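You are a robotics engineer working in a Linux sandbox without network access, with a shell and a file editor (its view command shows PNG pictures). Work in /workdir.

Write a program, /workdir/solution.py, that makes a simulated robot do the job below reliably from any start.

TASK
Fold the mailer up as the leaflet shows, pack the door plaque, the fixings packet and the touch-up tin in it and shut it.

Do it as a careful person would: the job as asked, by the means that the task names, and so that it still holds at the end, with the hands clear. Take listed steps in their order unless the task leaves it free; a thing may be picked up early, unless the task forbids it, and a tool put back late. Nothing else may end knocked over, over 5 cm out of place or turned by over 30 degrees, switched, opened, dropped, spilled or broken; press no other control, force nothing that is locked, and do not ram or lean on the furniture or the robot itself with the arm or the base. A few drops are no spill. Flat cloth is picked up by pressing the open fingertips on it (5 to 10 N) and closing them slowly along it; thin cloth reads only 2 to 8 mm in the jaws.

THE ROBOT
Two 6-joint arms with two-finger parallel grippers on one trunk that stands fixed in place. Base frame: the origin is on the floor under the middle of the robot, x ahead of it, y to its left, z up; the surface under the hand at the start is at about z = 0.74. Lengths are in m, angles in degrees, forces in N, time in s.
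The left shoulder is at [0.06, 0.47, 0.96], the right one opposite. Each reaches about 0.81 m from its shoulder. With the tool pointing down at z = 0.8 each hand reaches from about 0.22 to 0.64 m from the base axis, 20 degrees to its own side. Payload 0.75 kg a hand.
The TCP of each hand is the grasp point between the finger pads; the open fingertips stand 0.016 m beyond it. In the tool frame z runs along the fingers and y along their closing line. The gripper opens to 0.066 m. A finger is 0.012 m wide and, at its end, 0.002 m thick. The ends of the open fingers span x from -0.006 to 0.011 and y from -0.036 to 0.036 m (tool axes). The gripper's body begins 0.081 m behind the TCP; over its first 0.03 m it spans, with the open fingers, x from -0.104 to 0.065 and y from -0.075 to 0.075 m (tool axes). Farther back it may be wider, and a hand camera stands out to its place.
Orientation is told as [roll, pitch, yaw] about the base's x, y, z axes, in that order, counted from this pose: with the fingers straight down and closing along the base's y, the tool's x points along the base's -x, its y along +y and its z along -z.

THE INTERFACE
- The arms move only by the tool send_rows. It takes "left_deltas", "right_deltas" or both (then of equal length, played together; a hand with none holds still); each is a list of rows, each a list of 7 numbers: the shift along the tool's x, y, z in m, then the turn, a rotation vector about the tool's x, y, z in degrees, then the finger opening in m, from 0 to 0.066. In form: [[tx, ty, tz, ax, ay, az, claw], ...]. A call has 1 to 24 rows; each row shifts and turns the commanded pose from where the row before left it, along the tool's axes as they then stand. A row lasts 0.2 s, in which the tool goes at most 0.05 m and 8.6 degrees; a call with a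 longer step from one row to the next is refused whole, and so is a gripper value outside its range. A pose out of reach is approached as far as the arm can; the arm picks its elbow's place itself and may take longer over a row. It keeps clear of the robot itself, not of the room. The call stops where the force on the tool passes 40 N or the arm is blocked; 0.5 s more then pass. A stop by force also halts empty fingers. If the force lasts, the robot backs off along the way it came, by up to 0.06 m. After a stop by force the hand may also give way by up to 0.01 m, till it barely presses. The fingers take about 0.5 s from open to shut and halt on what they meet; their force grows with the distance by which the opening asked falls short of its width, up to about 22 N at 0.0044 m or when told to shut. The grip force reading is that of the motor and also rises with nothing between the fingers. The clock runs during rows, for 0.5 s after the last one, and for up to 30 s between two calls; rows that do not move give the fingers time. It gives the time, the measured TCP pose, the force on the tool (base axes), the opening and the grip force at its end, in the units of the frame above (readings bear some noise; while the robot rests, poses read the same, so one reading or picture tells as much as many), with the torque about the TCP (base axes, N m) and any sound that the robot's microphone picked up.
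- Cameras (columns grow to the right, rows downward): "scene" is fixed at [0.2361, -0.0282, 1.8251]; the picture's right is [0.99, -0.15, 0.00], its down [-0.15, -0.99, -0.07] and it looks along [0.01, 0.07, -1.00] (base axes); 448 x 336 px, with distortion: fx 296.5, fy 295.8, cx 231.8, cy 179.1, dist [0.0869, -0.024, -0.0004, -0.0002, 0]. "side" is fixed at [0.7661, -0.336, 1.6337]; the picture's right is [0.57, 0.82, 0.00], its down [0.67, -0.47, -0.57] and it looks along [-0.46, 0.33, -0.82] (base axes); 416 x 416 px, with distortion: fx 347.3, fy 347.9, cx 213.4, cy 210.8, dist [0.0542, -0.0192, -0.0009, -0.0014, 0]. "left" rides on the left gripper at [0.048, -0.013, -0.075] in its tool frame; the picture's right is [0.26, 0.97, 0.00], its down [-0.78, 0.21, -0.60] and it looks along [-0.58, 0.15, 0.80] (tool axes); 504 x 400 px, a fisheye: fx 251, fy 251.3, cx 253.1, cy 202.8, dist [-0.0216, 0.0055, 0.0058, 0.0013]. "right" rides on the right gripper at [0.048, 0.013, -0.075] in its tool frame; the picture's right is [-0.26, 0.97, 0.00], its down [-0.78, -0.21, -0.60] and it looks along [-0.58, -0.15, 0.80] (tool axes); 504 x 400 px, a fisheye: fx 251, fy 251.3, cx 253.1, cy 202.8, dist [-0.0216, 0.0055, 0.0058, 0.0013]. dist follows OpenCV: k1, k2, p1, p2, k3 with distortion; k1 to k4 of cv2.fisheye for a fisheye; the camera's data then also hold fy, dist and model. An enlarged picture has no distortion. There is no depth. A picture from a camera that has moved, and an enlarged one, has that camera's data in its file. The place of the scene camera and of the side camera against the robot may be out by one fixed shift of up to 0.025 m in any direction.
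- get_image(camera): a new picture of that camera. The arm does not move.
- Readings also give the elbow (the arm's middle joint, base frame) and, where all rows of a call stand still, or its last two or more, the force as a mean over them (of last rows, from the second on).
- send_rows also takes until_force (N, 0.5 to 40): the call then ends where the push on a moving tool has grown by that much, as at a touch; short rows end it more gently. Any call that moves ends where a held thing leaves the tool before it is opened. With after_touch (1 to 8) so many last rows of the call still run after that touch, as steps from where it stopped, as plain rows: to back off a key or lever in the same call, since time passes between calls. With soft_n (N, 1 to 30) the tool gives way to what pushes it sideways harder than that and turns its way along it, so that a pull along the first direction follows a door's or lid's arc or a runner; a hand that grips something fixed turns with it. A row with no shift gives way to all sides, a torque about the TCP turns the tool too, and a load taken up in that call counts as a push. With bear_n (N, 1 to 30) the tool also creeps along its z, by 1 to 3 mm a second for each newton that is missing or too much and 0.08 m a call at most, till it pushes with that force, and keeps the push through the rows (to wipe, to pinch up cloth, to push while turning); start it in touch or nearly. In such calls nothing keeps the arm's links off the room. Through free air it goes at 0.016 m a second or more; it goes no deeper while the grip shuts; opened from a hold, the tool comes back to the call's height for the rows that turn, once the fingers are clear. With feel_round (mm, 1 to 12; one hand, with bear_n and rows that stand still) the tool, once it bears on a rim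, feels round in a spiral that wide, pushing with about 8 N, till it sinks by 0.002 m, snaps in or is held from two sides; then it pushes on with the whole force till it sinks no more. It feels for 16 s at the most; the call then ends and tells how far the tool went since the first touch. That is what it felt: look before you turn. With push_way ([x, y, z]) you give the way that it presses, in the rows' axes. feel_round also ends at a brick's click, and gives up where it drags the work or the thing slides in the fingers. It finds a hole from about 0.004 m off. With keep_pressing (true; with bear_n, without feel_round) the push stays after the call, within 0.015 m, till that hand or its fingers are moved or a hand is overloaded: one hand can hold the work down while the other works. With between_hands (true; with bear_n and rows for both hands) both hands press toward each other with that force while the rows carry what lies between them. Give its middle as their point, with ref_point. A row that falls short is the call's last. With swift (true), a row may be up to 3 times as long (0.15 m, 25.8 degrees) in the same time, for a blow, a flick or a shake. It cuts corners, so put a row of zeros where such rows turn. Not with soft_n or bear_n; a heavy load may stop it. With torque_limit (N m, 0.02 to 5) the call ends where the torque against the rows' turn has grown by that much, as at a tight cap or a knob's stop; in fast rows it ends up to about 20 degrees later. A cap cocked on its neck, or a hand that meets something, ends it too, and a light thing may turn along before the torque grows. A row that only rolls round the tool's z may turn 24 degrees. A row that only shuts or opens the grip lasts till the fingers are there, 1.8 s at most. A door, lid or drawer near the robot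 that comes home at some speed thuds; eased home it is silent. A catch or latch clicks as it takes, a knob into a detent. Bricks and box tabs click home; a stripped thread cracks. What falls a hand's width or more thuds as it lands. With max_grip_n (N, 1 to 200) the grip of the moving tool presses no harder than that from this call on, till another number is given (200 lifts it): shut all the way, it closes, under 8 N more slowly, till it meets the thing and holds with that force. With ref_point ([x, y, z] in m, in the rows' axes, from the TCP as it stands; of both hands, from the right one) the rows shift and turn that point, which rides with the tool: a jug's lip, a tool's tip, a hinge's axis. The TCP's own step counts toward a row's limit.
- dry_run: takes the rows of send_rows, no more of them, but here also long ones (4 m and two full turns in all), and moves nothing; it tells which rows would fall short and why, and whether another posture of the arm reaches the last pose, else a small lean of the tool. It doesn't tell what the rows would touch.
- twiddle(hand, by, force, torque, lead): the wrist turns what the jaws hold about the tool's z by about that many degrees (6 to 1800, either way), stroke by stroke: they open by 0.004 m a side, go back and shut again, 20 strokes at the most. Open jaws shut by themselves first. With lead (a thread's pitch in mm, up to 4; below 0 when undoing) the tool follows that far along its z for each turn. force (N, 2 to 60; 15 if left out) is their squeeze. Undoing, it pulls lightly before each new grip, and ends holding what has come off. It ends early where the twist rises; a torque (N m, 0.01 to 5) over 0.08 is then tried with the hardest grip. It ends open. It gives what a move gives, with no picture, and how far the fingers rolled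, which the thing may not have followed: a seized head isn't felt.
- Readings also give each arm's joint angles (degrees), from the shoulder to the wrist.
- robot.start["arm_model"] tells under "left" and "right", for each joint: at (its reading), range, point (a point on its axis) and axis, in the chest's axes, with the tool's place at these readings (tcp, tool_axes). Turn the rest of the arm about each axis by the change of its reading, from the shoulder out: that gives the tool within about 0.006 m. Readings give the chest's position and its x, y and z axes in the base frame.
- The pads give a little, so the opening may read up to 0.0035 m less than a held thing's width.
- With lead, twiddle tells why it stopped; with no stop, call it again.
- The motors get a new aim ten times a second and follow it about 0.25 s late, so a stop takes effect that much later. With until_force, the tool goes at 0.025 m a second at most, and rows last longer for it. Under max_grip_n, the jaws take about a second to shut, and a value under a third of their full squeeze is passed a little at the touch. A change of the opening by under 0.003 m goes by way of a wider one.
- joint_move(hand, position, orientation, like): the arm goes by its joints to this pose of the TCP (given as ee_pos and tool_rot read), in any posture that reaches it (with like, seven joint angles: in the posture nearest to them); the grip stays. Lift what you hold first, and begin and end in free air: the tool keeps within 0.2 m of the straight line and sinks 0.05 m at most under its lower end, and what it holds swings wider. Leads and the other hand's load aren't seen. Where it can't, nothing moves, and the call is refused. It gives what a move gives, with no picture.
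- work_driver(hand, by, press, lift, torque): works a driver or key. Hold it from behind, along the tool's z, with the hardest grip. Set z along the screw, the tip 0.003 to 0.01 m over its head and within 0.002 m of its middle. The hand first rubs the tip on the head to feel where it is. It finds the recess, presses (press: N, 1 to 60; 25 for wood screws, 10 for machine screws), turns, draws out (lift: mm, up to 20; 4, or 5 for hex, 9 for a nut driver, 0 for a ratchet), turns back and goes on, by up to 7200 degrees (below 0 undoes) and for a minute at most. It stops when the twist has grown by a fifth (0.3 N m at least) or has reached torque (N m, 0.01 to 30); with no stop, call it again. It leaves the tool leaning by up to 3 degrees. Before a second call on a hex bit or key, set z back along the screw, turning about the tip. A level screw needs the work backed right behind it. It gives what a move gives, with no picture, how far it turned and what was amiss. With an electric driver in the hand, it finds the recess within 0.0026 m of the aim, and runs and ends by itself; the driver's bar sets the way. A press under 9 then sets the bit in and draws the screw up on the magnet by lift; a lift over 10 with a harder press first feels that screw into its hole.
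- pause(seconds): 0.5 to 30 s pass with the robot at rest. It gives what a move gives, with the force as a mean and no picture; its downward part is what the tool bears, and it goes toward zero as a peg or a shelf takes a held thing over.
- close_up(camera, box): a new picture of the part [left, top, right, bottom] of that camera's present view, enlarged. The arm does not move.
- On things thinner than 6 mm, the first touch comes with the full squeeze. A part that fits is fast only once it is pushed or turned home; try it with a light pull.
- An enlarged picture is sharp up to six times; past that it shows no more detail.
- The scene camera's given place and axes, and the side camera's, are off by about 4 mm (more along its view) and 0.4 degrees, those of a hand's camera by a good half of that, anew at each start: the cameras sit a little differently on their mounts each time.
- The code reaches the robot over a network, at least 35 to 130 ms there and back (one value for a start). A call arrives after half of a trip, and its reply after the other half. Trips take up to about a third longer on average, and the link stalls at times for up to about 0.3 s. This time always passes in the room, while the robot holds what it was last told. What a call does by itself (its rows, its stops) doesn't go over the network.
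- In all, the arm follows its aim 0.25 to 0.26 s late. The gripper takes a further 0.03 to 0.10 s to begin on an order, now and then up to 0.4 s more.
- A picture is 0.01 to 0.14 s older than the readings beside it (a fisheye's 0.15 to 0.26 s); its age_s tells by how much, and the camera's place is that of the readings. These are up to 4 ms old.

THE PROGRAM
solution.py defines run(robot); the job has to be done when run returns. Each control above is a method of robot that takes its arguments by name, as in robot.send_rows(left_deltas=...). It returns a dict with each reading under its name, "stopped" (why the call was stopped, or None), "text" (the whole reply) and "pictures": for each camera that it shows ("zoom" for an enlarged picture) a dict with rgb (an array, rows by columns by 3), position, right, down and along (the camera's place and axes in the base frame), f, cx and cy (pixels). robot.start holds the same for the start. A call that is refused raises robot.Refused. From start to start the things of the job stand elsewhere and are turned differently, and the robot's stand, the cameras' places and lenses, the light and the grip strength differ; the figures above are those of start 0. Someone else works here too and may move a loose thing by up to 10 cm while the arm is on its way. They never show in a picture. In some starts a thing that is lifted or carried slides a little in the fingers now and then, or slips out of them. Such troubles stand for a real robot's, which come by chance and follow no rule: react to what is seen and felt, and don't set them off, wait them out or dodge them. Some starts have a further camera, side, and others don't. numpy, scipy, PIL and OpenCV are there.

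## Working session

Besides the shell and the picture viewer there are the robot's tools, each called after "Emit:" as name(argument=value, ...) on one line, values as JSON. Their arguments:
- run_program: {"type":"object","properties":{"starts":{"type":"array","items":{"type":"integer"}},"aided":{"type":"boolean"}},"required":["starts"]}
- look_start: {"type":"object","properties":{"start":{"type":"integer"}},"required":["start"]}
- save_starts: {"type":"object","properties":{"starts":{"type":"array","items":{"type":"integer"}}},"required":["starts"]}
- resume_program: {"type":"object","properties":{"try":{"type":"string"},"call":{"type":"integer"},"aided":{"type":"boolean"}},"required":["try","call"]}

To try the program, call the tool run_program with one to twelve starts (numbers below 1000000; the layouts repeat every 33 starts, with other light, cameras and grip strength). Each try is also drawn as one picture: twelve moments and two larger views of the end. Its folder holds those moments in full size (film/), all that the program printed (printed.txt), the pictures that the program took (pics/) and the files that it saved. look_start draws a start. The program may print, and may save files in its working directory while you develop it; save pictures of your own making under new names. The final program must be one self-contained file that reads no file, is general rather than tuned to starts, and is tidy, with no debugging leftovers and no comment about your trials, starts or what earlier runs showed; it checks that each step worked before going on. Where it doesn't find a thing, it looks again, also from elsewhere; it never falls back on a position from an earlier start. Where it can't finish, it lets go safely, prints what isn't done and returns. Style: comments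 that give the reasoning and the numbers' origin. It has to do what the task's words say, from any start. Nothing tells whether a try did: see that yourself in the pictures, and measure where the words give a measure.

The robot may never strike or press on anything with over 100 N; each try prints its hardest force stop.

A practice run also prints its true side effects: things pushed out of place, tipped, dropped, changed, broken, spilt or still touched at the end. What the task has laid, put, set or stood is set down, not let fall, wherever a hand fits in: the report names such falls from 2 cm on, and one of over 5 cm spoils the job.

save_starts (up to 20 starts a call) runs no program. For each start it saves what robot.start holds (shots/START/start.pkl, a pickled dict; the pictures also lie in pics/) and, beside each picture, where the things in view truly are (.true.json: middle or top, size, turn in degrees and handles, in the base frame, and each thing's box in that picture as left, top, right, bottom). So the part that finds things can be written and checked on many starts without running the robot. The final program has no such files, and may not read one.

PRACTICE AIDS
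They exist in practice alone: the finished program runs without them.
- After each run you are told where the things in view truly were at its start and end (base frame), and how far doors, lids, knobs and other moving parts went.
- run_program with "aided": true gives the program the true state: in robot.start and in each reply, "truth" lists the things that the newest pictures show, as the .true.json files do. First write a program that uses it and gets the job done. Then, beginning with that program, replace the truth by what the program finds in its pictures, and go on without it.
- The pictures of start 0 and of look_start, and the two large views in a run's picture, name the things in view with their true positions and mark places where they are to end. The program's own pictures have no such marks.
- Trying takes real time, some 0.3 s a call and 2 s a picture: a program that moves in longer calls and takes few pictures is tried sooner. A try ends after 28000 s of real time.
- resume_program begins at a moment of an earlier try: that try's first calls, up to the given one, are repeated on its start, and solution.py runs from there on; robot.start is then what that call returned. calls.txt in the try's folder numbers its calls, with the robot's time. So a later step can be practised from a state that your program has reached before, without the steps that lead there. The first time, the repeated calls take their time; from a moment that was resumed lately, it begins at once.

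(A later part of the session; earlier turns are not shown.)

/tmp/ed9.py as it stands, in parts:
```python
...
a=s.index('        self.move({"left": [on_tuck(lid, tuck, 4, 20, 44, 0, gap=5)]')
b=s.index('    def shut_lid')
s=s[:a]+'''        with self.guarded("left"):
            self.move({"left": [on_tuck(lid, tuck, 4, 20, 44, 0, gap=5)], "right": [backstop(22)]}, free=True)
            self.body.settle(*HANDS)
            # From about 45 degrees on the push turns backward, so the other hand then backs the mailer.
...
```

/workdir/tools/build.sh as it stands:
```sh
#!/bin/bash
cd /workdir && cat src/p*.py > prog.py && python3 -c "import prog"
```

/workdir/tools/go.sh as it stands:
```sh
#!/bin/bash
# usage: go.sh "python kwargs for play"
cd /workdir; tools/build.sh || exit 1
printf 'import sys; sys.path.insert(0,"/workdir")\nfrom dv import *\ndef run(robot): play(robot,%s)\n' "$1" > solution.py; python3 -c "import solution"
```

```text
truly, parts that move: mailer right back ear turns from 90 (shut) to 0 (open) degrees: 0 at the start, -2.5 to 157.6 on the way, 89.4 at the end; mailer right inner wall turns from 90 (shut) to 0 (open) degrees: 0 at the start, 0 to 108.9 on the way, 87.8 at the end; mailer right wall top turns from 90 (shut) to 0 (open) degrees: 0 at the start, 0 to 97.4 on the way, 91.5 at the end; mailer right lid wing turns from 90 (shut) to 0 (open) degrees: 0 at the start, -9.2 to 172 on the way, 94.8 at the end; mailer right outer wall turns from 90 (shut) to 0 (open) degrees: -0 at the start, -0 to 90.4 on the way, 89.5 at the end; mailer left outer wall turns from 90 (shut) to 0 (open) degrees: -0 at the start, -6.1 to 90.4 on the way, 89.5 at the end; mailer left wall top turns from 90 (shut) to 0 (open) degrees: 0 at the start, 0 to 99 on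 the way, 92.4 at the end; mailer left inner wall turns from 90 (shut) to 0 (open) degrees: 0 at the start, 0 to 105.9 on the way, 87 at the end
The mailer is folded, packed and shut.

start 1003: the program ran to its end; ended at 653 s after 418 calls; force stops 0; side effects: none; picture: runs/116_start1003/film.png
truly, at the start (base frame, m): mailer middle [0.296, -0.059, 0.741], turned -70.0 degrees; door plaque middle [0.328, 0.351, 0.748], turned 98.0 degrees; mailer inside top [0.3, -0.057, 0.743], turned -70.0 degrees; fixings packet middle [0.34, -0.402, 0.748], turned 178.0 degrees; touch-up tin middle [0.418, -0.345, 0.748], turned 165.0 degrees; mailer right inner wall middle [0.364, -0.244, 0.741], turned to 0.0 degrees (shut 90.0, open 0.0); mailer right wall top middle [0.352, -0.211, 0.741], turned to 0.0 degrees (shut 90.0, open 0.0); mailer right outer wall middle [0.34, -0.177, 0.741], turned to -0.0 degrees (shut 90.0, open 0.0); mailer left outer wall middle [0.253, 0.06, 0.741], turned to -0.0 degrees (shut 90.0, open 0.0); mailer right front ear middle [0.255, -0.195, 0.741], turned to -0.0 degrees (shut 90.0, open 0.0); mailer right back ear middle [0.415, -0.136, 0.741], turned to 0.0 degrees (shut 90.0, open 0.0); mailer left wall top middle [0.24, 0.093, 0.741], turned to 0.0 degrees (shut 90.0, open 0.0); mailer left back ear middle [0.337, 0.078, 0.741], turned to 0.0 degrees (shut 90.0, open 0.0); mailer left inner wall middle [0.228, 0.126, 0.741], turned to 0.0 degrees (shut 90.0, open 0.0); mailer left front ear middle [0.177, 0.019, 0.741], turned to -0.0 degrees (shut 90.0, open 0.0); mailer back wall middle [0.377, -0.029, 0.741], turned to -0.0 degrees (shut 90.0, open 0.0)
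truly, at the end (base frame, m): mailer middle [0.367, 0.001, 0.741], turned -87.0 degrees; door plaque middle [0.365, 0.004, 0.751], turned 93.0 degrees; mailer inside top [0.371, 0.002, 0.743], turned -87.0 degrees; fixings packet middle [0.366, 0.023, 0.767], turned -88.0 degrees; touch-up tin middle [0.38, -0.032, 0.767], turned -16.0 degrees; mailer left wall top middle [0.362, 0.091, 0.807], turned to 82.0 degrees (shut 90.0, open 0.0); mailer right wall top middle [0.371, -0.089, 0.807], turned to 83.6 degrees (shut 90.0, open 0.0); mailer right front ear middle [0.337, -0.09, 0.775], turned to 89.4 degrees (shut 90.0, open 0.0); mailer left front ear middle [0.328, 0.09, 0.775], turned to 89.4 degrees (shut 90.0, open 0.0); mailer left outer wall middle [0.362, 0.095, 0.774], turned to 89.6 degrees (shut 90.0, open 0.0); mailer right outer wall middle [0.372, -0.092, 0.774], turned to 89.5 degrees (shut 90.0, open 0.0); mailer left inner wall middle [0.362, 0.088, 0.775], turned to 97.3 degrees (shut 90.0, open 0.0); mailer right inner wall middle [0.371, -0.085, 0.775], turned to 95.7 degrees (shut 90.0, open 0.0); mailer left lid wing middle [0.373, 0.082, 0.78], turned to 93.1 degrees (shut 90.0, open 0.0); mailer left back ear middle [0.396, 0.093, 0.775], turned to 89.4 degrees (shut 90.0, open 0.0); mailer right lid wing middle [0.381, -0.079, 0.78], turned to 92.2 degrees (shut 90.0, open 0.0)
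truly, parts that move: mailer right inner wall turns from 90 (shut) to 0 (open) degrees: 0 at the start, 0 to 110 on the way, 95.7 at the end; mailer right wall top turns from 90 (shut) to 0 (open) degrees: 0 at the start, 0 to 86.4 on the way, 83.6 at the end; mailer right outer wall turns from 90 (shut) to 0 (open) degrees: -0 at the start, -0 to 90.4 on the way, 89.5 at the end; mailer left outer wall turns from 90 (shut) to 0 (open) degrees: -0 at the start, -0 to 90.4 on the way, 89.6 at the end; mailer right front ear turns from 90 (shut) to 0 (open) degrees: -0 at the start, -31.4 to 161.3 on the way, 89.4 at the end; mailer right back ear turns from 90 (shut) to 0 (open) degrees: 0 at the start, 0 to 156.7 on the way, 89.4 at the end; mailer left wall top turns from 90 (shut) to 0 (open) degrees: 0 at the start, 0 to 98.7 on the way, 82 at the end; mailer left back ear turns from 90 (shut) to 0 (open) degrees: 0 at the start, 0 to 155.5 on the way, 89.4 at the end
The mailer is folded, packed and shut.

start 1004: the program ran to its end; ended at 680 s after 428 calls; force stops 0; side effects: none; picture: runs/116_start1004/film.png
truly, at the start (base frame, m): mailer middle [0.278, 0.001, 0.741], turned -83.0 degrees; door plaque middle [0.465, 0.377, 0.748], turned 162.0 degrees; mailer inside top [0.282, 0.001, 0.743], turned -83.0 degrees; fixings packet middle [0.541, -0.153, 0.748], turned 17.0 degrees; touch-up tin middle [0.436, -0.398, 0.748], turned 71.0 degrees; mailer right inner wall middle [0.303, -0.195, 0.741], turned to 0.0 degrees (shut 90.0, open 0.0); mailer right wall top middle [0.299, -0.16, 0.741], turned to 0.0 degrees (shut 90.0, open 0.0); mailer right outer wall middle [0.294, -0.124, 0.741], turned to -0.0 degrees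 (shut 90.0, open 0.0); mailer right back ear middle [0.377, -0.102, 0.741], turned to 0.0 degrees (shut 90.0, open 0.0); mailer left outer wall middle [0.262, 0.126, 0.741], turned to -0.0 degrees (shut 90.0, open 0.0); mailer left back ear middle [0.348, 0.124, 0.741], turned to 0.0 degrees (shut 90.0, open 0.0); mailer left wall top middle [0.258, 0.161, 0.741], turned to 0.0 degrees (shut 90.0, open 0.0); mailer back wall middle [0.364, 0.011, 0.741], turned to -0.0 degrees (shut 90.0, open 0.0); mailer left front ear middle [0.18, 0.103, 0.741], turned to -0.0 degrees (shut 90.0, open 0.0); mailer right lid wing middle [0.462, -0.083, 0.741], turned to 0.0 degrees (shut 90.0, open 0.0); mailer front wall middle [0.193, -0.01, 0.741], turned to -0.0 degrees (shut 90.0, open 0.0)
truly, at the end (base frame, m): mailer middle [0.359, 0.001, 0.741], turned -88.0 degrees; door plaque middle [0.357, 0.003, 0.751], turned 92.0 degrees; mailer inside top [0.363, 0.002, 0.743], turned -88.0 degrees; fixings packet middle [0.356, 0.034, 0.767], turned 91.0 degrees; touch-up tin middle [0.36, -0.032, 0.767], turned -107.0 degrees; mailer left wall top middle [0.356, 0.092, 0.807], turned to 85.9 degrees (shut 90.0, open 0.0); mailer right wall top middle [0.361, -0.089, 0.807], turned to 86.9 degrees (shut 90.0, open 0.0); mailer left front ear middle [0.322, 0.091, 0.775], turned to 89.4 degrees (shut 90.0, open 0.0); mailer left outer wall middle [0.356, 0.095, 0.774], turned to 89.5 degrees (shut 90.0, open 0.0); mailer right front ear middle [0.328, -0.09, 0.775], turned to 89.4 degrees (shut 90.0, open 0.0); mailer left inner wall middle [0.356, 0.088, 0.775], turned to 93.4 degrees (shut 90.0, open 0.0); mailer right outer wall middle [0.362, -0.092, 0.774], turned to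 89.5 degrees (shut 90.0, open 0.0); mailer left lid wing middle [0.367, 0.082, 0.78], turned to 93.9 degrees (shut 90.0, open 0.0); mailer left back ear middle [0.39, 0.092, 0.775], turned to 89.4 degrees (shut 90.0, open 0.0); mailer right inner wall middle [0.361, -0.085, 0.775], turned to 92.4 degrees (shut 90.0, open 0.0); mailer right lid wing middle [0.371, -0.079, 0.78], turned to 92.4 degrees (shut 90.0, open 0.0)
truly, parts that move: mailer right inner wall turns from 90 (shut) to 0 (open) degrees: 0 at the start, 0 to 110.7 on the way, 92.4 at the end; mailer right wall top turns from 90 (shut) to 0 (open) degrees: 0 at the start, 0 to 88.3 on the way, 86.9 at the end; mailer right outer wall turns from 90 (shut) to 0 (open) degrees: -0 at the start, -0 to 90.4 on the way, 89.5 at the end; mailer right back ear turns from 90 (shut) to 0 (open) degrees: 0 at the start, -0.8 to 156.9 on the way, 89.4 at the end; mailer left outer wall turns from 90 (shut) to 0 (open) degrees: -0 at the start, -0 to 90.4 on the way, 89.5 at the end; mailer left back ear turns from 90 (shut) to 0 (open) degrees: 0 at the start, 0 to 153.8 on the way, 89.4 at the end; mailer left wall top turns from 90 (shut) to 0 (open) degrees: 0 at the start, 0 to 99.2 on the way, 85.9 at the end; mailer back wall turns from 90 (shut) to 0 (open) degrees: -0 at the start, -0.1 to 89.6 on the way, 83.5 at the end
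The mailer is folded, packed and shut.

start 1005: the program ran to its end; ended at 661 s after 430 calls; force stops 0; side effects: none; picture: runs/116_start1005/film.png
truly, at the start (base frame, m): mailer middle [0.339, 0.04, 0.741], turned -73.0 degrees; door plaque middle [0.372, 0.342, 0.748], turned -175.0 degrees; mailer inside top [0.343, 0.041, 0.743], turned -73.0 degrees; fixings packet middle [0.551, -0.226, 0.748], turned -176.0 degrees; touch-up tin middle [0.285, -0.321, 0.748], turned 10.0 degrees; mailer left back ear middle [0.387, 0.174, 0.741], turned to 0.0 degrees (shut 90.0, open 0.0); mailer left outer wall middle [0.302, 0.161, 0.741], turned to -0.0 degrees (shut 90.0, open 0.0); mailer left lid wing middle [0.472, 0.192, 0.741], turned to 0.0 degrees (shut 90.0, open 0.0); mailer left wall top middle [0.291, 0.195, 0.741], turned to 0.0 degrees (shut 90.0, open 0.0); mailer back wall middle [0.422, 0.066, 0.741], turned to -0.0 degrees (shut 90.0, open 0.0); mailer right front ear middle [0.291, -0.093, 0.741], turned to -0.0 degrees (shut 90.0, open 0.0); mailer left inner wall middle [0.281, 0.229, 0.741], turned to 0.0 degrees (shut 90.0, open 0.0); mailer right wall top middle [0.386, -0.114, 0.741], turned to 0.0 degrees (shut 90.0, open 0.0); mailer right outer wall middle [0.376, -0.08, 0.741], turned to -0.0 degrees (shut 90.0, open 0.0); mailer right inner wall middle [0.397, -0.148, 0.741], turned to 0.0 degrees (shut 90.0, open 0.0); mailer lid middle [0.503, 0.091, 0.741], turned to -0.0 degrees (shut 90.0, open 0.0)
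truly, at the end (base frame, m): mailer middle [0.363, 0.007, 0.741], turned -88.0 degrees; door plaque middle [0.361, 0.008, 0.751], turned 91.0 degrees; mailer inside top [0.367, 0.007, 0.743], turned -88.0 degrees; fixings packet middle [0.36, 0.04, 0.767], turned -89.0 degrees; touch-up tin middle [0.366, -0.027, 0.767], turned 153.0 degrees; mailer left wall top middle [0.36, 0.097, 0.807], turned to 85.0 degrees (shut 90.0, open 0.0); mailer right wall top middle [0.367, -0.084, 0.807], turned to 82.4 degrees (shut 90.0, open 0.0); mailer left front ear middle [0.326, 0.095, 0.775], turned to 89.4 degrees (shut 90.0, open 0.0); mailer left outer wall middle [0.359, 0.1, 0.774], turned to 89.5 degrees (shut 90.0, open 0.0); mailer right front ear middle [0.333, -0.085, 0.775], turned to 89.4 degrees (shut 90.0, open 0.0); mailer left inner wall middle [0.36, 0.093, 0.775], turned to 94.4 degrees (shut 90.0, open 0.0); mailer left lid wing middle [0.37, 0.088, 0.78], turned to 93.1 degrees (shut 90.0, open 0.0); mailer right outer wall middle [0.367, -0.087, 0.774], turned to 89.6 degrees (shut 90.0, open 0.0); mailer left back ear middle [0.393, 0.098, 0.775], turned to 89.4 degrees (shut 90.0, open 0.0); mailer right inner wall middle [0.366, -0.08, 0.775], turned to 96.9 degrees (shut 90.0, open 0.0); mailer right lid wing middle [0.376, -0.073, 0.78], turned to 93.5 degrees (shut 90.0, open 0.0)
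truly, parts that move: mailer left back ear turns from 90 (shut) to 0 (open) degrees: 0 at the start, 0 to 156.3 on the way, 89.4 at the end; mailer left outer wall turns from 90 (shut) to 0 (open) degrees: -0 at the start, -0 to 90.4 on the way, 89.5 at the end; mailer left lid wing turns from 90 (shut) to 0 (open) degrees: 0 at the start, 0 to 166.9 on the way, 93.1 at the end; mailer left wall top turns from 90 (shut) to 0 (open) degrees: 0 at the start, 0 to 97.6 on the way, 85 at the end; mailer back wall turns from 90 (shut) to 0 (open) degrees: -0 at the start, -0.1 to 90.2 on the way, 83.3 at the end; mailer right front ear turns from 90 (shut) to 0 (open) degrees: -0 at the start, -32.8 to 161.7 on the way, 89.4 at the end; mailer left inner wall turns from 90 (shut) to 0 (open) degrees: 0 at the start, 0 to 97 on the way, 94.4 at the end; mailer right wall top turns from 90 (shut) to 0 (open) degrees: 0 at the start, 0 to 88.3 on the way, 82.4 at the end
The mailer is folded, packed and shut.

start 1006: the program ran to its end; ended at 638 s after 403 calls; force stops 2, the hardest at 45 N; side effects: none; picture: runs/116_start1006/film.png
truly, at the start (base frame, m): mailer middle [0.334, -0.074, 0.741], turned -113.0 degrees; door plaque middle [0.453, 0.284, 0.748], turned 144.0 degrees; mailer inside top [0.338, -0.075, 0.743], turned -113.0 degrees; fixings packet middle [0.378, -0.303, 0.748], turned 30.0 degrees; touch-up tin middle [0.542, -0.332, 0.748], turned -131.0 degrees; mailer right lid wing middle [0.451, -0.238, 0.741], turned to 0.0 degrees (shut 90.0, open 0.0); mailer right back ear middle [0.369, -0.212, 0.741], turned to 0.0 degrees (shut 90.0, open 0.0); mailer right wall top middle [0.272, -0.223, 0.741], turned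 to 0.0 degrees (shut 90.0, open 0.0); mailer right inner wall middle [0.258, -0.255, 0.741], turned to 0.0 degrees (shut 90.0, open 0.0); mailer right outer wall middle [0.286, -0.19, 0.741], turned to -0.0 degrees (shut 90.0, open 0.0); mailer left front ear middle [0.3, 0.064, 0.741], turned to -0.0 degrees (shut 90.0, open 0.0); mailer lid middle [0.492, -0.14, 0.741], turned to -0.0 degrees (shut 90.0, open 0.0); mailer back wall middle [0.414, -0.107, 0.741], turned to -0.0 degrees (shut 90.0, open 0.0); mailer front wall middle [0.255, -0.04, 0.741], turned to 0.0 degrees (shut 90.0, open 0.0); mailer left outer wall middle [0.383, 0.042, 0.741], turned to -0.0 degrees (shut 90.0, open 0.0); mailer left wall top middle [0.397, 0.075, 0.741], turned to 0.0 degrees (shut 90.0, open 0.0)
truly, at the end (base frame, m): mailer middle [0.37, 0.004, 0.741], turned -90.0 degrees; door plaque middle [0.372, 0.007, 0.751], turned 91.0 degrees; mailer inside top [0.374, 0.004, 0.743], turned -90.0 degrees; fixings packet middle [0.375, 0.037, 0.767], turned 88.0 degrees; touch-up tin middle [0.372, -0.031, 0.767], turned 29.0 degrees; mailer left wall top middle [0.37, 0.094, 0.807], turned to 84.4 degrees (shut 90.0, open 0.0); mailer right wall top middle [0.37, -0.086, 0.807], turned to 78.5 degrees (shut 90.0, open 0.0); mailer left front ear middle [0.338, 0.094, 0.774], turned to 89.5 degrees (shut 90.0, open 0.0); mailer left outer wall middle [0.37, 0.098, 0.774], turned to 89.6 degrees (shut 90.0, open 0.0); mailer right front ear middle [0.338, -0.086, 0.774], turned to 89.5 degrees (shut 90.0, open 0.0); mailer left inner wall middle [0.37, 0.091, 0.775], turned to 94.9 degrees (shut 90.0, open 0.0); mailer right outer wall middle [0.37, -0.089, 0.774], turned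 to 89.7 degrees (shut 90.0, open 0.0); mailer left lid wing middle [0.372, 0.083, 0.78], turned to 97.0 degrees (shut 90.0, open 0.0); mailer right inner wall middle [0.37, -0.082, 0.776], turned to 100.7 degrees (shut 90.0, open 0.0); mailer right lid wing middle [0.372, -0.077, 0.78], turned to 91.8 degrees (shut 90.0, open 0.0); mailer left back ear middle [0.4, 0.094, 0.772], turned to 89.5 degrees (shut 90.0, open 0.0)
truly, parts that move: mailer right lid wing turns from 90 (shut) to 0 (open) degrees: 0 at the start, -5.8 to 163.9 on the way, 91.8 at the end; mailer right back ear turns from 90 (shut) to 0 (open) degrees: 0 at the start, 0 to 158.1 on the way, 89.5 at the end; mailer right wall top turns from 90 (shut) to 0 (open) degrees: 0 at the start, 0 to 86.4 on the way, 78.5 at the end; mailer right inner wall turns from 90 (shut) to 0 (open) degrees: 0 at the start, 0 to 111.4 on the way, 100.7 at the end; mailer right outer wall turns from 90 (shut) to 0 (open) degrees: -0 at the start, -0 to 90.4 on the way, 89.7 at the end; mailer left front ear turns from 90 (shut) to 0 (open) degrees: -0 at the start, -35.1 to 160.8 on the way, 89.5 at the end; mailer lid turns from 90 (shut) to 0 (open) degrees: -0 at the start, -46.2 to 94.4 on the way, 92 at the end; mailer back wall turns from 90 (shut) to 0 (open) degrees: -0 at the start, -0 to 90.5 on the way, 90.5 at the end
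The mailer is folded, packed and shut.

start 1007: the program ran to its end; ended at 668 s after 434 calls; force stops 2, the hardest at 43 N; side effects: none; picture: runs/116_start1007/film.png
truly, at the start (base frame, m): mailer middle [0.341, -0.031, 0.741], turned -83.0 degrees; door plaque middle [0.524, 0.259, 0.748], turned 60.0 degrees; mailer inside top [0.345, -0.031, 0.743], turned -83.0 degrees; fixings packet middle [0.558, -0.198, 0.748], turned -167.0 degrees; touch-up tin middle [0.342, -0.34, 0.748], turned -84.0 degrees; mailer left outer wall middle [0.325, 0.094, 0.741], turned to -0.0 degrees (shut 90.0, open 0.0); mailer left back ear middle [0.411, 0.093, 0.741], turned to 0.0 degrees (shut 90.0, open 0.0); mailer left wall top middle [0.32, 0.129, 0.741], turned to 0.0 degrees (shut 90.0, open 0.0); mailer left front ear middle [0.242, 0.071, 0.741], turned to -0.0 degrees (shut 90.0, open 0.0); mailer back wall middle [0.427, -0.02, 0.741], turned to -0.0 degrees (shut 90.0, open 0.0); mailer left inner wall middle [0.316, 0.164, 0.741], turned to 0.0 degrees (shut 90.0, open 0.0); mailer front wall middle [0.255, -0.042, 0.741], turned to 0.0 degrees (shut 90.0, open 0.0); mailer right inner wall middle [0.366, -0.227, 0.741], turned to 0.0 degrees (shut 90.0, open 0.0); mailer right wall top middle [0.362, -0.192, 0.741], turned to 0.0 degrees (shut 90.0, open 0.0); mailer right outer wall middle [0.357, -0.156, 0.741], turned to -0.0 degrees (shut 90.0, open 0.0); mailer left lid wing middle [0.497, 0.096, 0.741], turned to 0.0 degrees (shut 90.0, open 0.0)
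truly, at the end (base frame, m): mailer middle [0.364, 0.003, 0.741], turned -90.0 degrees; door plaque middle [0.366, 0.005, 0.751], turned -90.0 degrees; mailer inside top [0.368, 0.003, 0.743], turned -90.0 degrees; fixings packet middle [0.364, 0.035, 0.767], turned -89.0 degrees; touch-up tin middle [0.372, -0.032, 0.767], turned 71.0 degrees; mailer left wall top middle [0.364, 0.093, 0.807], turned to 82.7 degrees (shut 90.0, open 0.0); mailer right wall top middle [0.364, -0.087, 0.807], turned to 84.1 degrees (shut 90.0, open 0.0); mailer left front ear middle [0.332, 0.093, 0.774], turned to 89.4 degrees (shut 90.0, open 0.0); mailer left outer wall middle [0.364, 0.097, 0.774], turned to 89.6 degrees (shut 90.0, open 0.0); mailer left inner wall middle [0.364, 0.09, 0.775], turned to 96.6 degrees (shut 90.0, open 0.0); mailer right front ear middle [0.332, -0.087, 0.774], turned to 89.4 degrees (shut 90.0, open 0.0); mailer left lid wing middle [0.374, 0.084, 0.78], turned to 92.9 degrees (shut 90.0, open 0.0); mailer right outer wall middle [0.364, -0.09, 0.774], turned to 89.5 degrees (shut 90.0, open 0.0); mailer left back ear middle [0.397, 0.093, 0.775], turned to 89.4 degrees (shut 90.0, open 0.0); mailer right inner wall middle [0.364, -0.083, 0.775], turned to 95.3 degrees (shut 90.0, open 0.0); mailer right lid wing middle [0.374, -0.078, 0.78], turned to 91.9 degrees (shut 90.0, open 0.0)
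truly, parts that move: mailer left outer wall turns from 90 (shut) to 0 (open) degrees: -0 at the start, -0 to 90.4 on the way, 89.6 at the end; mailer left back ear turns from 90 (shut) to 0 (open) degrees: 0 at the start, 0 to 158.8 on the way, 89.4 at the end; mailer left wall top turns from 90 (shut) to 0 (open) degrees: 0 at the start, 0 to 97.8 on the way, 82.7 at the end; mailer left front ear turns from 90 (shut) to 0 (open) degrees: -0 at the start, -36.8 to 172 on the way, 89.4 at the end; mailer back wall turns from 90 (shut) to 0 (open) degrees: -0 at the start, -0 to 89.3 on the way, 83.6 at the end; mailer left inner wall turns from 90 (shut) to 0 (open) degrees: 0 at the start, 0 to 106.3 on the way, 96.6 at the end; mailer front wall turns from 90 (shut) to 0 (open) degrees: 0 at the start, 0 to 151 on the way, 86.2 at the end; mailer right inner wall turns from 90 (shut) to 0 (open) degrees: 0 at the start, 0 to 108.9 on the way, 95.3 at the end
The mailer is folded, packed and shut.

start 1008: the program ran to its end; ended at 650 s after 407 calls; force stops 0; side effects: none; picture: runs/116_start1008/film.png
truly, at the start (base frame, m): mailer middle [0.293, -0.061, 0.741], turned -81.0 degrees; door plaque middle [0.53, 0.253, 0.748], turned -119.0 degrees; mailer inside top [0.297, -0.06, 0.743], turned -81.0 degrees; fixings packet middle [0.553, -0.357, 0.748], turned 67.0 degrees; touch-up tin middle [0.473, -0.274, 0.748], turned -152.0 degrees; mailer left back ear middle [0.359, 0.065, 0.741], turned to 0.0 degrees (shut 90.0, open 0.0); mailer back wall middle [0.378, -0.047, 0.741], turned to -0.0 degrees (shut 90.0, open 0.0); mailer left outer wall middle [0.273, 0.064, 0.741], turned to -0.0 degrees (shut 90.0, open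 0.0); mailer left lid wing middle [0.446, 0.07, 0.741], turned to 0.0 degrees (shut 90.0, open 0.0); mailer left wall top middle [0.268, 0.099, 0.741], turned to 0.0 degrees (shut 90.0, open 0.0); mailer lid middle [0.462, -0.034, 0.741], turned to -0.0 degrees (shut 90.0, open 0.0); mailer left inner wall middle [0.262, 0.134, 0.741], turned to 0.0 degrees (shut 90.0, open 0.0); mailer left front ear middle [0.191, 0.038, 0.741], turned to -0.0 degrees (shut 90.0, open 0.0); mailer front wall middle [0.208, -0.074, 0.741], turned to -0.0 degrees (shut 90.0, open 0.0); mailer right back ear middle [0.394, -0.16, 0.741], turned to 0.0 degrees (shut 90.0, open 0.0); mailer tuck flap middle [0.542, -0.022, 0.741], turned to -0.0 degrees (shut 90.0, open 0.0)
truly, at the end (base frame, m): mailer middle [0.362, 0.005, 0.741], turned -89.0 degrees; door plaque middle [0.36, 0.004, 0.751], turned 91.0 degrees; mailer inside top [0.366, 0.006, 0.743], turned -89.0 degrees; fixings packet middle [0.357, 0.041, 0.767], turned 91.0 degrees; touch-up tin middle [0.362, -0.029, 0.767], turned 4.0 degrees; mailer left wall top middle [0.36, 0.096, 0.807], turned to 83.9 degrees (shut 90.0, open 0.0); mailer right wall top middle [0.364, -0.085, 0.807], turned to 84.0 degrees (shut 90.0, open 0.0); mailer left front ear middle [0.326, 0.095, 0.775], turned to 89.4 degrees (shut 90.0, open 0.0); mailer left outer wall middle [0.36, 0.099, 0.774], turned to 89.5 degrees (shut 90.0, open 0.0); mailer left inner wall middle [0.36, 0.092, 0.775], turned to 95.5 degrees (shut 90.0, open 0.0); mailer right front ear middle [0.33, -0.085, 0.775], turned to 89.4 degrees (shut 90.0, open 0.0); mailer left lid wing middle [0.37, 0.086, 0.78], turned to 93.1 degrees (shut 90.0, open 0.0); mailer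 right outer wall middle [0.364, -0.088, 0.774], turned to 89.5 degrees (shut 90.0, open 0.0); mailer left back ear middle [0.393, 0.096, 0.775], turned to 89.4 degrees (shut 90.0, open 0.0); mailer right inner wall middle [0.364, -0.081, 0.775], turned to 95.4 degrees (shut 90.0, open 0.0); mailer right lid wing middle [0.373, -0.076, 0.78], turned to 91.6 degrees (shut 90.0, open 0.0)
truly, parts that move: mailer left back ear turns from 90 (shut) to 0 (open) degrees: 0 at the start, 0 to 158.5 on the way, 89.4 at the end; mailer back wall turns from 90 (shut) to 0 (open) degrees: -0 at the start, -0 to 88.8 on the way, 83.8 at the end; mailer left outer wall turns from 90 (shut) to 0 (open) degrees: -0 at the start, -0 to 90.4 on the way, 89.5 at the end; mailer left lid wing turns from 90 (shut) to 0 (open) degrees: 0 at the start, 0 to 165.9 on the way, 93.1 at the end; mailer left wall top turns from 90 (shut) to 0 (open) degrees: 0 at the start, 0 to 98.4 on the way, 83.9 at the end; mailer lid turns from 90 (shut) to 0 (open) degrees: -0 at the start, -46.5 to 99.2 on the way, 98.7 at the end; mailer left inner wall turns from 90 (shut) to 0 (open) degrees: 0 at the start, 0 to 101.9 on the way, 95.5 at the end; mailer left front ear turns from 90 (shut) to 0 (open) degrees: -0 at the start, -32.8 to 164.6 on the way, 89.4 at the end
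The mailer is folded, packed and shut.

start 1009: the program ran to its end; ended at 620 s after 399 calls; force stops 0; side effects: none; picture: runs/116_start1009/film.png
truly, at the start (base frame, m): mailer middle [0.327, -0.017, 0.741], turned -81.0 degrees; door plaque middle [0.316, 0.343, 0.748], turned -10.0 degrees; mailer inside top [0.331, -0.016, 0.743], turned -81.0 degrees; fixings packet middle [0.513, -0.4, 0.748], turned 160.0 degrees; touch-up tin middle [0.359, -0.322, 0.748], turned -46.0 degrees; mailer right inner wall middle [0.359, -0.211, 0.741], turned to 0.0 degrees (shut 90.0, open 0.0); mailer right wall top middle [0.354, -0.176, 0.741], turned to 0.0 degrees (shut 90.0, open 0.0); mailer right outer wall middle [0.348, -0.141, 0.741], turned to -0.0 degrees (shut 90.0, open 0.0); mailer right back ear middle [0.43, -0.115, 0.741], turned to 0.0 degrees (shut 90.0, open 0.0); mailer left front ear middle [0.225, 0.082, 0.741], turned to -0.0 degrees (shut 90.0, open 0.0); mailer left outer wall middle [0.307, 0.108, 0.741], turned to -0.0 degrees (shut 90.0, open 0.0); mailer front wall middle [0.242, -0.031, 0.741], turned to 0.0 degrees (shut 90.0, open 0.0); mailer right lid wing middle [0.514, -0.094, 0.741], turned to 0.0 degrees (shut 90.0, open 0.0); mailer right front ear middle [0.262, -0.143, 0.741], turned to -0.0 degrees (shut 90.0, open 0.0); mailer left wall top middle [0.301, 0.143, 0.741], turned to 0.0 degrees (shut 90.0, open 0.0); mailer left back ear middle [0.393, 0.109, 0.741], turned to 0.0 degrees (shut 90.0, open 0.0)
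truly, at the end (base frame, m): mailer middle [0.351, -0.002, 0.741], turned -87.0 degrees; door plaque middle [0.352, 0.002, 0.751], turned -87.0 degrees; mailer inside top [0.355, -0.002, 0.743], turned -87.0 degrees; fixings packet middle [0.349, 0.029, 0.767], turned -88.0 degrees; touch-up tin middle [0.351, -0.039, 0.767], turned 113.0 degrees; mailer left wall top middle [0.346, 0.088, 0.807], turned to 87.0 degrees (shut 90.0, open 0.0); mailer right wall top middle [0.356, -0.092, 0.807], turned to 89.6 degrees (shut 90.0, open 0.0); mailer right front ear middle [0.323, -0.094, 0.775], turned to 89.4 degrees (shut 90.0, open 0.0); mailer left front ear middle [0.313, 0.086, 0.775], turned to 89.4 degrees (shut 90.0, open 0.0); mailer left outer wall middle [0.345, 0.091, 0.774], turned to 89.5 degrees (shut 90.0, open 0.0); mailer right outer wall middle [0.356, -0.096, 0.774], turned to 89.5 degrees (shut 90.0, open 0.0); mailer left inner wall middle [0.346, 0.084, 0.775], turned to 92.4 degrees (shut 90.0, open 0.0); mailer left lid wing middle [0.356, 0.079, 0.78], turned to 91.6 degrees (shut 90.0, open 0.0); mailer right inner wall middle [0.356, -0.089, 0.775], turned to 89.7 degrees (shut 90.0, open 0.0); mailer left back ear middle [0.379, 0.09, 0.775], turned to 89.4 degrees (shut 90.0, open 0.0); mailer right lid wing middle [0.365, -0.083, 0.78], turned to 91.7 degrees (shut 90.0, open 0.0)
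truly, parts that move: mailer right inner wall turns from 90 (shut) to 0 (open) degrees: 0 at the start, 0 to 110.7 on the way, 89.7 at the end; mailer right wall top turns from 90 (shut) to 0 (open) degrees: 0 at the start, 0 to 90.6 on the way, 89.6 at the end; mailer right outer wall turns from 90 (shut) to 0 (open) degrees: -0 at the start, -0 to 90.4 on the way, 89.5 at the end; mailer right back ear turns from 90 (shut) to 0 (open) degrees: 0 at the start, 0 to 158.3 on the way, 89.4 at the end; mailer left front ear turns from 90 (shut) to 0 (open) degrees: -0 at the start, -38.1 to 161.9 on the way, 89.4 at the end; mailer left outer wall turns from 90 (shut) to 0 (open) degrees: -0 at the start, -0 to 90.3 on the way, 89.5 at the end; mailer front wall turns from 90 (shut) to 0 (open) degrees: 0 at the start, 0 to 151.3 on the way, 84.7 at the end; mailer right lid wing turns from 90 (shut) to 0 (open) degrees: 0 at the start, -7 to 163.8 on the way, 91.7 at the end
The mailer is folded, packed and shut.

start 1010: the program ran to its end; ended at 684 s after 436 calls; force stops 1, the hardest at 40 N; side effects: none; picture: runs/116_start1010/film.png
truly, at the start (base frame, m): mailer middle [0.325, 0.062, 0.741], turned -53.0 degrees; door plaque middle [0.357, 0.449, 0.748], turned -171.0 degrees; mailer inside top [0.328, 0.065, 0.743], turned -53.0 degrees; fixings packet middle [0.449, -0.22, 0.748], turned 122.0 degrees; touch-up tin middle [0.585, -0.254, 0.748], turned 109.0 degrees; mailer left back ear middle [0.325, 0.205, 0.741], turned to 0.0 degrees (shut 90.0, open 0.0); mailer left lid wing middle [0.398, 0.25, 0.741], turned to 0.0 degrees (shut 90.0, open 0.0); mailer back wall middle [0.394, 0.115, 0.741], turned to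 -0.0 degrees (shut 90.0, open 0.0); mailer lid middle [0.462, 0.166, 0.741], turned to -0.0 degrees (shut 90.0, open 0.0); mailer left outer wall middle [0.249, 0.163, 0.741], turned to -0.0 degrees (shut 90.0, open 0.0); mailer left wall top middle [0.228, 0.192, 0.741], turned to 0.0 degrees (shut 90.0, open 0.0); mailer tuck flap middle [0.527, 0.215, 0.741], turned to -0.0 degrees (shut 90.0, open 0.0); mailer left inner wall middle [0.206, 0.22, 0.741], turned to 0.0 degrees (shut 90.0, open 0.0); mailer right lid wing middle [0.526, 0.081, 0.741], turned to 0.0 degrees (shut 90.0, open 0.0); mailer right back ear middle [0.462, 0.023, 0.741], turned to 0.0 degrees (shut 90.0, open 0.0); mailer left front ear middle [0.189, 0.102, 0.741], turned to -0.0 degrees (shut 90.0, open 0.0)
truly, at the end (base frame, m): mailer middle [0.361, -0.003, 0.741], turned -88.0 degrees; door plaque middle [0.359, 0.002, 0.751], turned 92.0 degrees; mailer inside top [0.365, -0.003, 0.743], turned -88.0 degrees; fixings packet middle [0.36, 0.029, 0.767], turned -89.0 degrees; touch-up tin middle [0.365, -0.04, 0.767], turned -89.0 degrees; mailer right wall top middle [0.365, -0.093, 0.807], turned to 85.3 degrees (shut 90.0, open 0.0); mailer left wall top middle [0.358, 0.087, 0.807], turned to 82.7 degrees (shut 90.0, open 0.0); mailer right front ear middle [0.331, -0.094, 0.775], turned to 89.4 degrees (shut 90.0, open 0.0); mailer left front ear middle [0.324, 0.086, 0.775], turned to 89.4 degrees (shut 90.0, open 0.0); mailer right outer wall middle [0.365, -0.096, 0.774], turned to 89.5 degrees (shut 90.0, open 0.0); name slat middle [0.31, -0.64, 0.761], turned -90.0 degrees; mailer left outer wall middle [0.358, 0.091, 0.774], turned to 89.5 degrees (shut 90.0, open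 0.0); mailer right inner wall middle [0.365, -0.089, 0.775], turned to 94.1 degrees (shut 90.0, open 0.0); mailer left inner wall middle [0.358, 0.083, 0.775], turned to 96.6 degrees (shut 90.0, open 0.0); mailer right lid wing middle [0.375, -0.083, 0.78], turned to 92.3 degrees (shut 90.0, open 0.0); name slat middle [0.352, -0.64, 0.761], turned -90.0 degrees
truly, parts that move: mailer left back ear turns from 90 (shut) to 0 (open) degrees: 0 at the start, 0 to 159.2 on the way, 89.4 at the end; mailer left lid wing turns from 90 (shut) to 0 (open) degrees: 0 at the start, 0 to 165.5 on the way, 92.9 at the end; mailer back wall turns from 90 (shut) to 0 (open) degrees: -0 at the start, -0 to 90.5 on the way, 83.4 at the end; mailer lid turns from 90 (shut) to 0 (open) degrees: -0 at the start, -50.1 to 99.3 on the way, 99.1 at the end; mailer left outer wall turns from 90 (shut) to 0 (open) degrees: -0 at the start, -0 to 90.4 on the way, 89.5 at the end; mailer left wall top turns from 90 (shut) to 0 (open) degrees: 0 at the start, 0 to 98.5 on the way, 82.7 at the end; mailer tuck flap turns from 90 (shut) to 0 (open) degrees: -0 at the start, -0 to 104 on the way, 79.4 at the end; mailer left inner wall turns from 90 (shut) to 0 (open) degrees: 0 at the start, 0 to 109.8 on the way, 96.6 at the end
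The mailer is folded, packed and shut.

start 1011: the program ran to its end; ended at 711 s after 448 calls; force stops 6, the hardest at 52 N; side effects: none; picture: runs/116_start1011/film.png
truly, at the start (base frame, m): mailer middle [0.363, -0.061, 0.741], turned -80.0 degrees; door plaque middle [0.5, 0.388, 0.748], turned -175.0 degrees; mailer inside top [0.367, -0.061, 0.743], turned -80.0 degrees; fixings packet middle [0.42, -0.396, 0.748], turned -138.0 degrees; touch-up tin middle [0.492, -0.23, 0.748], turned -13.0 degrees; mailer right inner wall middle [0.396, -0.256, 0.741], turned to 0.0 degrees (shut 90.0, open 0.0); mailer right wall top middle [0.39, -0.221, 0.741], turned to 0.0 degrees (shut 90.0, open 0.0); mailer right outer wall middle [0.384, -0.186, 0.741], turned to -0.0 degrees (shut 90.0, open 0.0); mailer right back ear middle [0.466, -0.159, 0.741], turned to 0.0 degrees (shut 90.0, open 0.0); mailer left front ear middle [0.26, 0.037, 0.741], turned to -0.0 degrees (shut 90.0, open 0.0); mailer left wall top middle [0.336, 0.098, 0.741], turned to 0.0 degrees (shut 90.0, open 0.0); mailer left outer wall middle [0.342, 0.063, 0.741], turned to -0.0 degrees (shut 90.0, open 0.0); mailer left inner wall middle [0.33, 0.133, 0.741], turned to 0.0 degrees (shut 90.0, open 0.0); mailer right lid wing middle [0.55, -0.137, 0.741], turned to 0.0 degrees (shut 90.0, open 0.0); mailer right front ear middle [0.298, -0.188, 0.741], turned to -0.0 degrees (shut 90.0, open 0.0); mailer front wall middle [0.278, -0.076, 0.741], turned to 0.0 degrees (shut 90.0, open 0.0)
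truly, at the end (base frame, m): mailer middle [0.362, 0.008, 0.741], turned -87.0 degrees; door plaque middle [0.361, 0.006, 0.751], turned 93.0 degrees; mailer inside top [0.366, 0.008, 0.743], turned -87.0 degrees; fixings packet middle [0.357, 0.041, 0.767], turned -87.0 degrees; touch-up tin middle [0.37, -0.026, 0.767], turned 148.0 degrees; mailer left wall top middle [0.357, 0.098, 0.807], turned to 87.7 degrees (shut 90.0, open 0.0); mailer right wall top middle [0.367, -0.082, 0.807], turned to 90.3 degrees (shut 90.0, open 0.0); mailer left front ear middle [0.325, 0.096, 0.774], turned to 89.4 degrees (shut 90.0, open 0.0); mailer left outer wall middle [0.357, 0.102, 0.774], turned to 89.5 degrees (shut 90.0, open 0.0); mailer right front ear middle [0.334, -0.084, 0.774], turned to 89.4 degrees (shut 90.0, open 0.0); mailer left inner wall middle [0.357, 0.094, 0.775], turned to 91.6 degrees (shut 90.0, open 0.0); mailer left lid wing middle [0.367, 0.089, 0.78], turned to 94.0 degrees (shut 90.0, open 0.0); mailer left back ear middle [0.39, 0.1, 0.775], turned to 89.4 degrees (shut 90.0, open 0.0); mailer right outer wall middle [0.367, -0.085, 0.774], turned to 89.5 degrees (shut 90.0, open 0.0); mailer right inner wall middle [0.367, -0.078, 0.775], turned to 89.1 degrees (shut 90.0, open 0.0); mailer right lid wing middle [0.375, -0.072, 0.78], turned to 93.1 degrees (shut 90.0, open 0.0)
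truly, parts that move: mailer right inner wall turns from 90 (shut) to 0 (open) degrees: 0 at the start, 0 to 109.8 on the way, 89.1 at the end; mailer right wall top turns from 90 (shut) to 0 (open) degrees: 0 at the start, 0 to 90.4 on the way, 90.3 at the end; mailer right outer wall turns from 90 (shut) to 0 (open) degrees: -0 at the start, -0 to 90.4 on the way, 89.5 at the end; mailer right back ear turns from 90 (shut) to 0 (open) degrees: 0 at the start, -1.2 to 160.2 on the way, 89.4 at the end; mailer left front ear turns from 90 (shut) to 0 (open) degrees: -0 at the start, -29.4 to 162.7 on the way, 89.4 at the end; mailer left wall top turns from 90 (shut) to 0 (open) degrees: 0 at the start, 0 to 98.3 on the way, 87.7 at the end; mailer left outer wall turns from 90 (shut) to 0 (open) degrees: -0 at the start, -5.9 to 90.4 on the way, 89.5 at the end; mailer left inner wall turns from 90 (shut) to 0 (open) degrees: 0 at the start, 0 to 100.8 on the way, 91.6 at the end
The mailer is folded, packed and shut.
```

```bash
cd /workdir; cp solution.py /tmp/solution_116.py; cat > /tmp/ends.py <<'E'
import sys,glob,cv2,numpy as np
ims=[]
for d in sorted(glob.glob(f'/workdir/runs/{sys.argv[1]}_start*')):
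    im=cv2.imread(sorted(glob.glob(d+'/film/*'))[-1]) if len(sys.argv)>2 else cv2.imread(d+'/film.png')[400:600,960:1280]
    im=cv2.resize(im[:,20:300],(420,300),interpolation=cv2.INTER_CUBIC); cv2.putText(im,d.split('start')[1],(150,290),0,.7,(0,255,255),2); ims.append(im)
while len(ims)%4: ims.append(0*ims[0])
cv2.imwrite('/workdir/view/a.png',np.vstack([np.hstack(ims[i:i+4]) for i in range(0,len(ims),4)]))
E
python3 /tmp/ends.py 116; ls runs/116_start1001 runs/116_start1001/film; sed -n 40,100p runs/116_start1001/calls.txt | cut -c1-150 | head -30; for r in 115_start110 115_start129 115_start116 115_start118; do echo $r; grep -E "drag_blank" runs/$r/log.txt | cut -c1-150; done; grep -n "def drag_tip" -A10 src/p4_poses.py
```

```text
runs/116_start1001:
calls.txt
film
film.png
pics
printed.txt
solution.py

runs/116_start1001/film:
00_0s.png
01_12s.png
02_25s.png
03_36s.png
04_51s.png
05_64s.png
06_75s.png
07_86s.png
08_100s.png
09_118s.png
10_132s.png
11_147s.png
40 52.1 s send_rows
41 53.0 s send_rows
42 54.0 s send_rows
43 55.4 s send_rows
44 57.4 s send_rows
45 60.3 s send_rows
46 61.7 s send_rows
47 63.9 s send_rows
48 67.4 s send_rows
49 67.8 s get_image
50 68.8 s send_rows
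51 69.8 s send_rows
52 70.8 s send_rows
53 71.7 s send_rows
54 73.1 s send_rows
55 75.1 s send_rows
56 76.8 s send_rows
57 78.2 s send_rows
58 80.6 s send_rows
59 81.8 s send_rows
60 84.6 s send_rows
61 86.2 s send_rows
62 86.3 s close_up
63 88.4 s send_rows
64 93.8 s send_rows
65 95.4 s send_rows
66 97.4 s send_rows
67 97.5 s close_up
68 99.9 s send_rows
69 100.0 s close_up
115_start110
#9 drag_blank:1492 91s moved[0,0,0] err[-0.1  0.1  0. ]  sh0.98/124 sh0.98/124
#10 drag_blank:1500 102s moved[5,27,13] err[-0.9 -0.3 -0. ]  sh0.99/139 sh0.99/139
#11 drag_blank:1492 105s moved[1,0,0] err[-0.6 -0.2 -0. ]  sh0.98/120 sh0.98/120
#12 drag_blank:1500 112s moved[2,15,7] err[-0.9 -0.2 -0. ]  sh0.99/113 sh0.99/113
#13 drag_blank:1492 114s moved[1,0,0] err[-0.8 -0.2 -0. ]  sh0.99/113 sh0.99/113
#14 drag_blank:1500 120s moved[2,9,4] err[-0.9 -0.2 -0.1]  sh0.98/110 sh0.98/110
#15 drag_blank:1492 121s moved[1,0,0] err[-0.8 -0.1 -0.1]  sh1.00/108 sh1.00/108
#16 drag_blank:1500 127s moved[2,6,2] err[-0.8 -0.1 -0.1]  sh0.97/104 sh0.97/104
== drag_blank 85
115_start129
#10 drag_blank:1492 92s moved[0,0,0] err[-0.1 -0.1  0. ]  sh1.00/134 sh1.00/134
#11 drag_blank:1500 100s moved[-4,27,11] err[ 0.  -0.4  0. ]  sh0.99/124 sh0.99/123
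#12 drag_blank:1492 102s moved[0,0,0] err[-0.1 -0.2 -0. ]  sh1.00/124 sh1.00/124
#13 drag_blank:1500 108s moved[2,20,7] err[-0.3 -0.3 -0. ]  sh1.00/108 sh1.00/108
#14 drag_blank:1492 110s moved[0,0,0] err[-0.4 -0.1 -0. ]  sh1.00/109 sh1.00/109
#15 drag_blank:1500 116s moved[1,11,4] err[-0.2 -0.2 -0. ]  sh0.96/109 sh0.96/109
#16 drag_blank:1492 117s moved[0,0,0] err[-0.3 -0.1 -0.1]  sh0.94/111 sh0.94/111
#17 drag_blank:1500 122s moved[0,5,2] err[ 0.  -0.1  0.1]  sh0.96/110 sh0.96/109
== drag_blank 88
115_start116
#9 drag_blank:1492 88s moved[0,0,0] err[ 0.1 -0.1  0. ]  sh0.99/137 sh0.99/137
#10 drag_blank:1500 96s moved[-1,19,6] err[-0.2 -0.2 -0. ]  sh0.96/118 sh0.96/118
#11 drag_blank:1492 98s moved[0,0,0] err[-0.4  0.2 -0. ]  sh1.00/120 sh1.00/120
#12 drag_blank:1500 104s moved[0,10,3] err[-0.2 -0.  -0. ]  sh0.99/122 sh0.99/122
#13 drag_blank:1492 106s moved[0,0,0] err[-0.4  0.2 -0. ]  sh0.99/111 sh0.99/111
#14 drag_blank:1500 111s moved[-2,6,1] err[-0.3  0.1 -0.1]  sh0.99/114 sh0.99/115
== drag_blank 81
115_start118
#7 drag_blank:1492 49s moved[0,0,0] err[-0.2 -0.3 -0. ]  sh0.98/124 sh0.98/124
#8 drag_blank:1500 58s moved[3,14,5] err[-0.3 -0.5 -0. ]  sh1.00/119 sh1.00/119
#9 drag_blank:1492 59s moved[0,0,0] err[-0.4 -0.5 -0.2]  sh0.97/106 sh0.97/106
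#10 drag_blank:1500 65s moved[3,11,3] err[-0.6 -0.5 -0.1]  sh0.99/104 sh0.99/104
#11 drag_blank:1492 66s moved[1,0,0] err[-0.4 -0.4 -0.1]  sh0.97/106 sh0.97/106
#12 drag_blank:1500 72s moved[1,5,1] err[-0.7 -0.2 -0. ]  sh0.98/97 sh0.98/97
== drag_blank 57
49:def drag_tip(hand, Y, z, force=0):
50-    """Shut fingers on a flat side wall."""
51-    s = SIDE[hand]
52-    return way((110 * s, Y, z), leaning(15, 90 - 90 * s)[0], -EX, push=(0, 0, -force))
53-
54-
55-def floor_tip(z, force=0):
56-    """The left hand pins the floor next to the back wall's crease."""
57-    return way((54, 38, z), leaning(30, 215)[0], (-0.6, 0.8, 0), push=(0, 0, -force))
58-
59-
```

View /workdir/view/a.png

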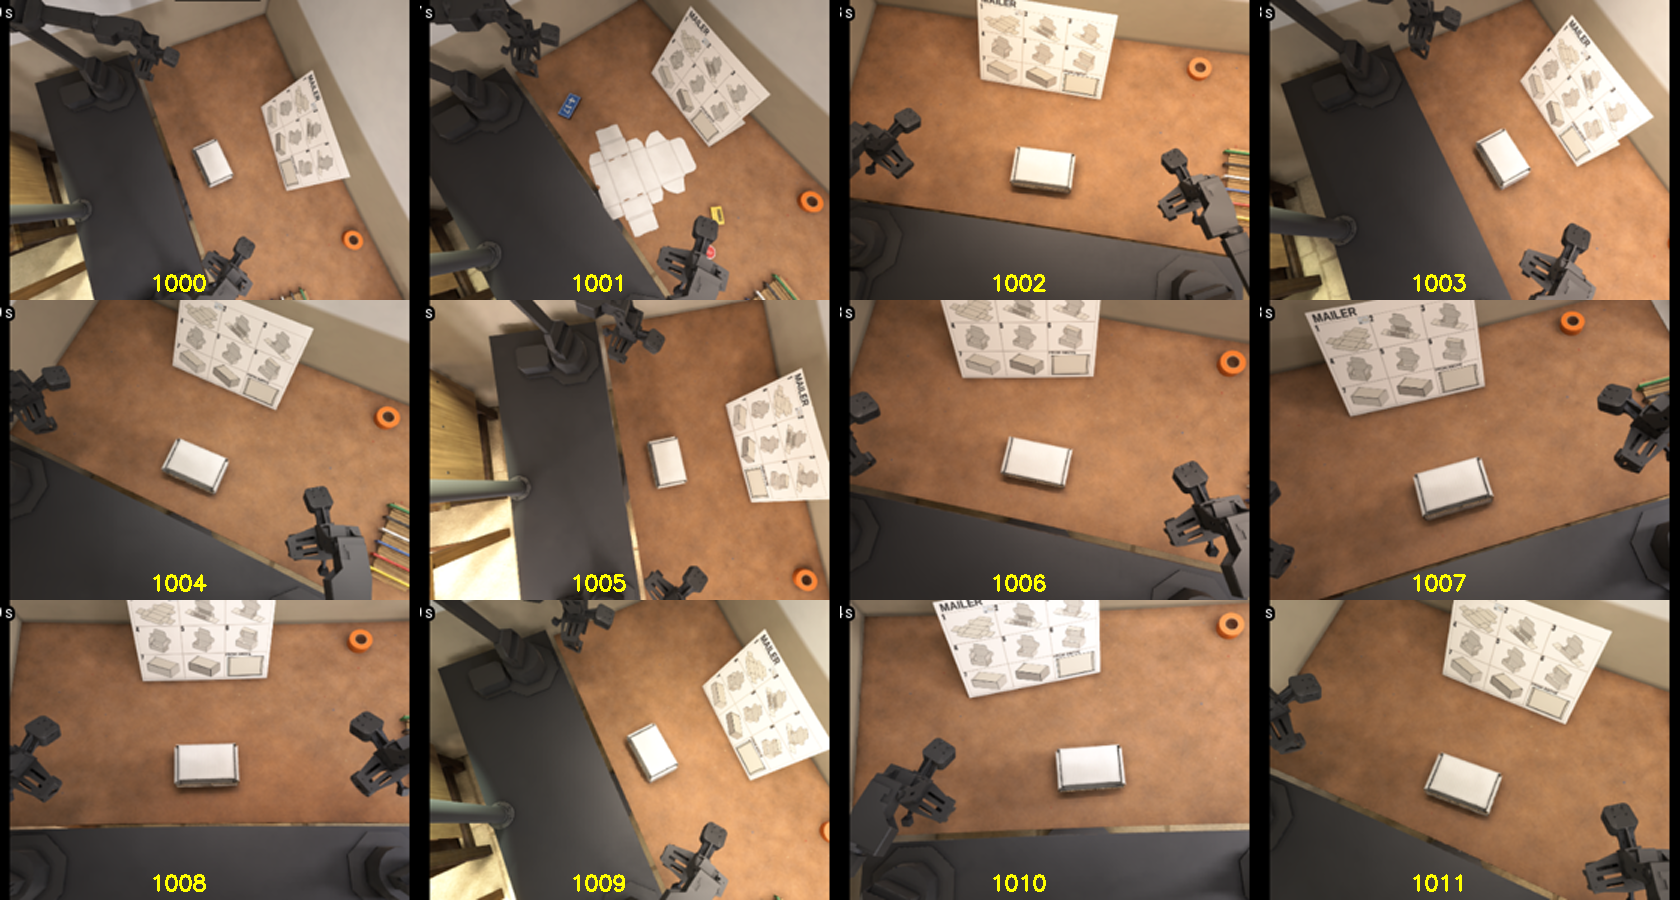

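```bash
cd /workdir; tools/go.sh "use_truth=False,last='drag_blank',verbose='drag_blank',keys='back'"
```

```text
(no output)
```

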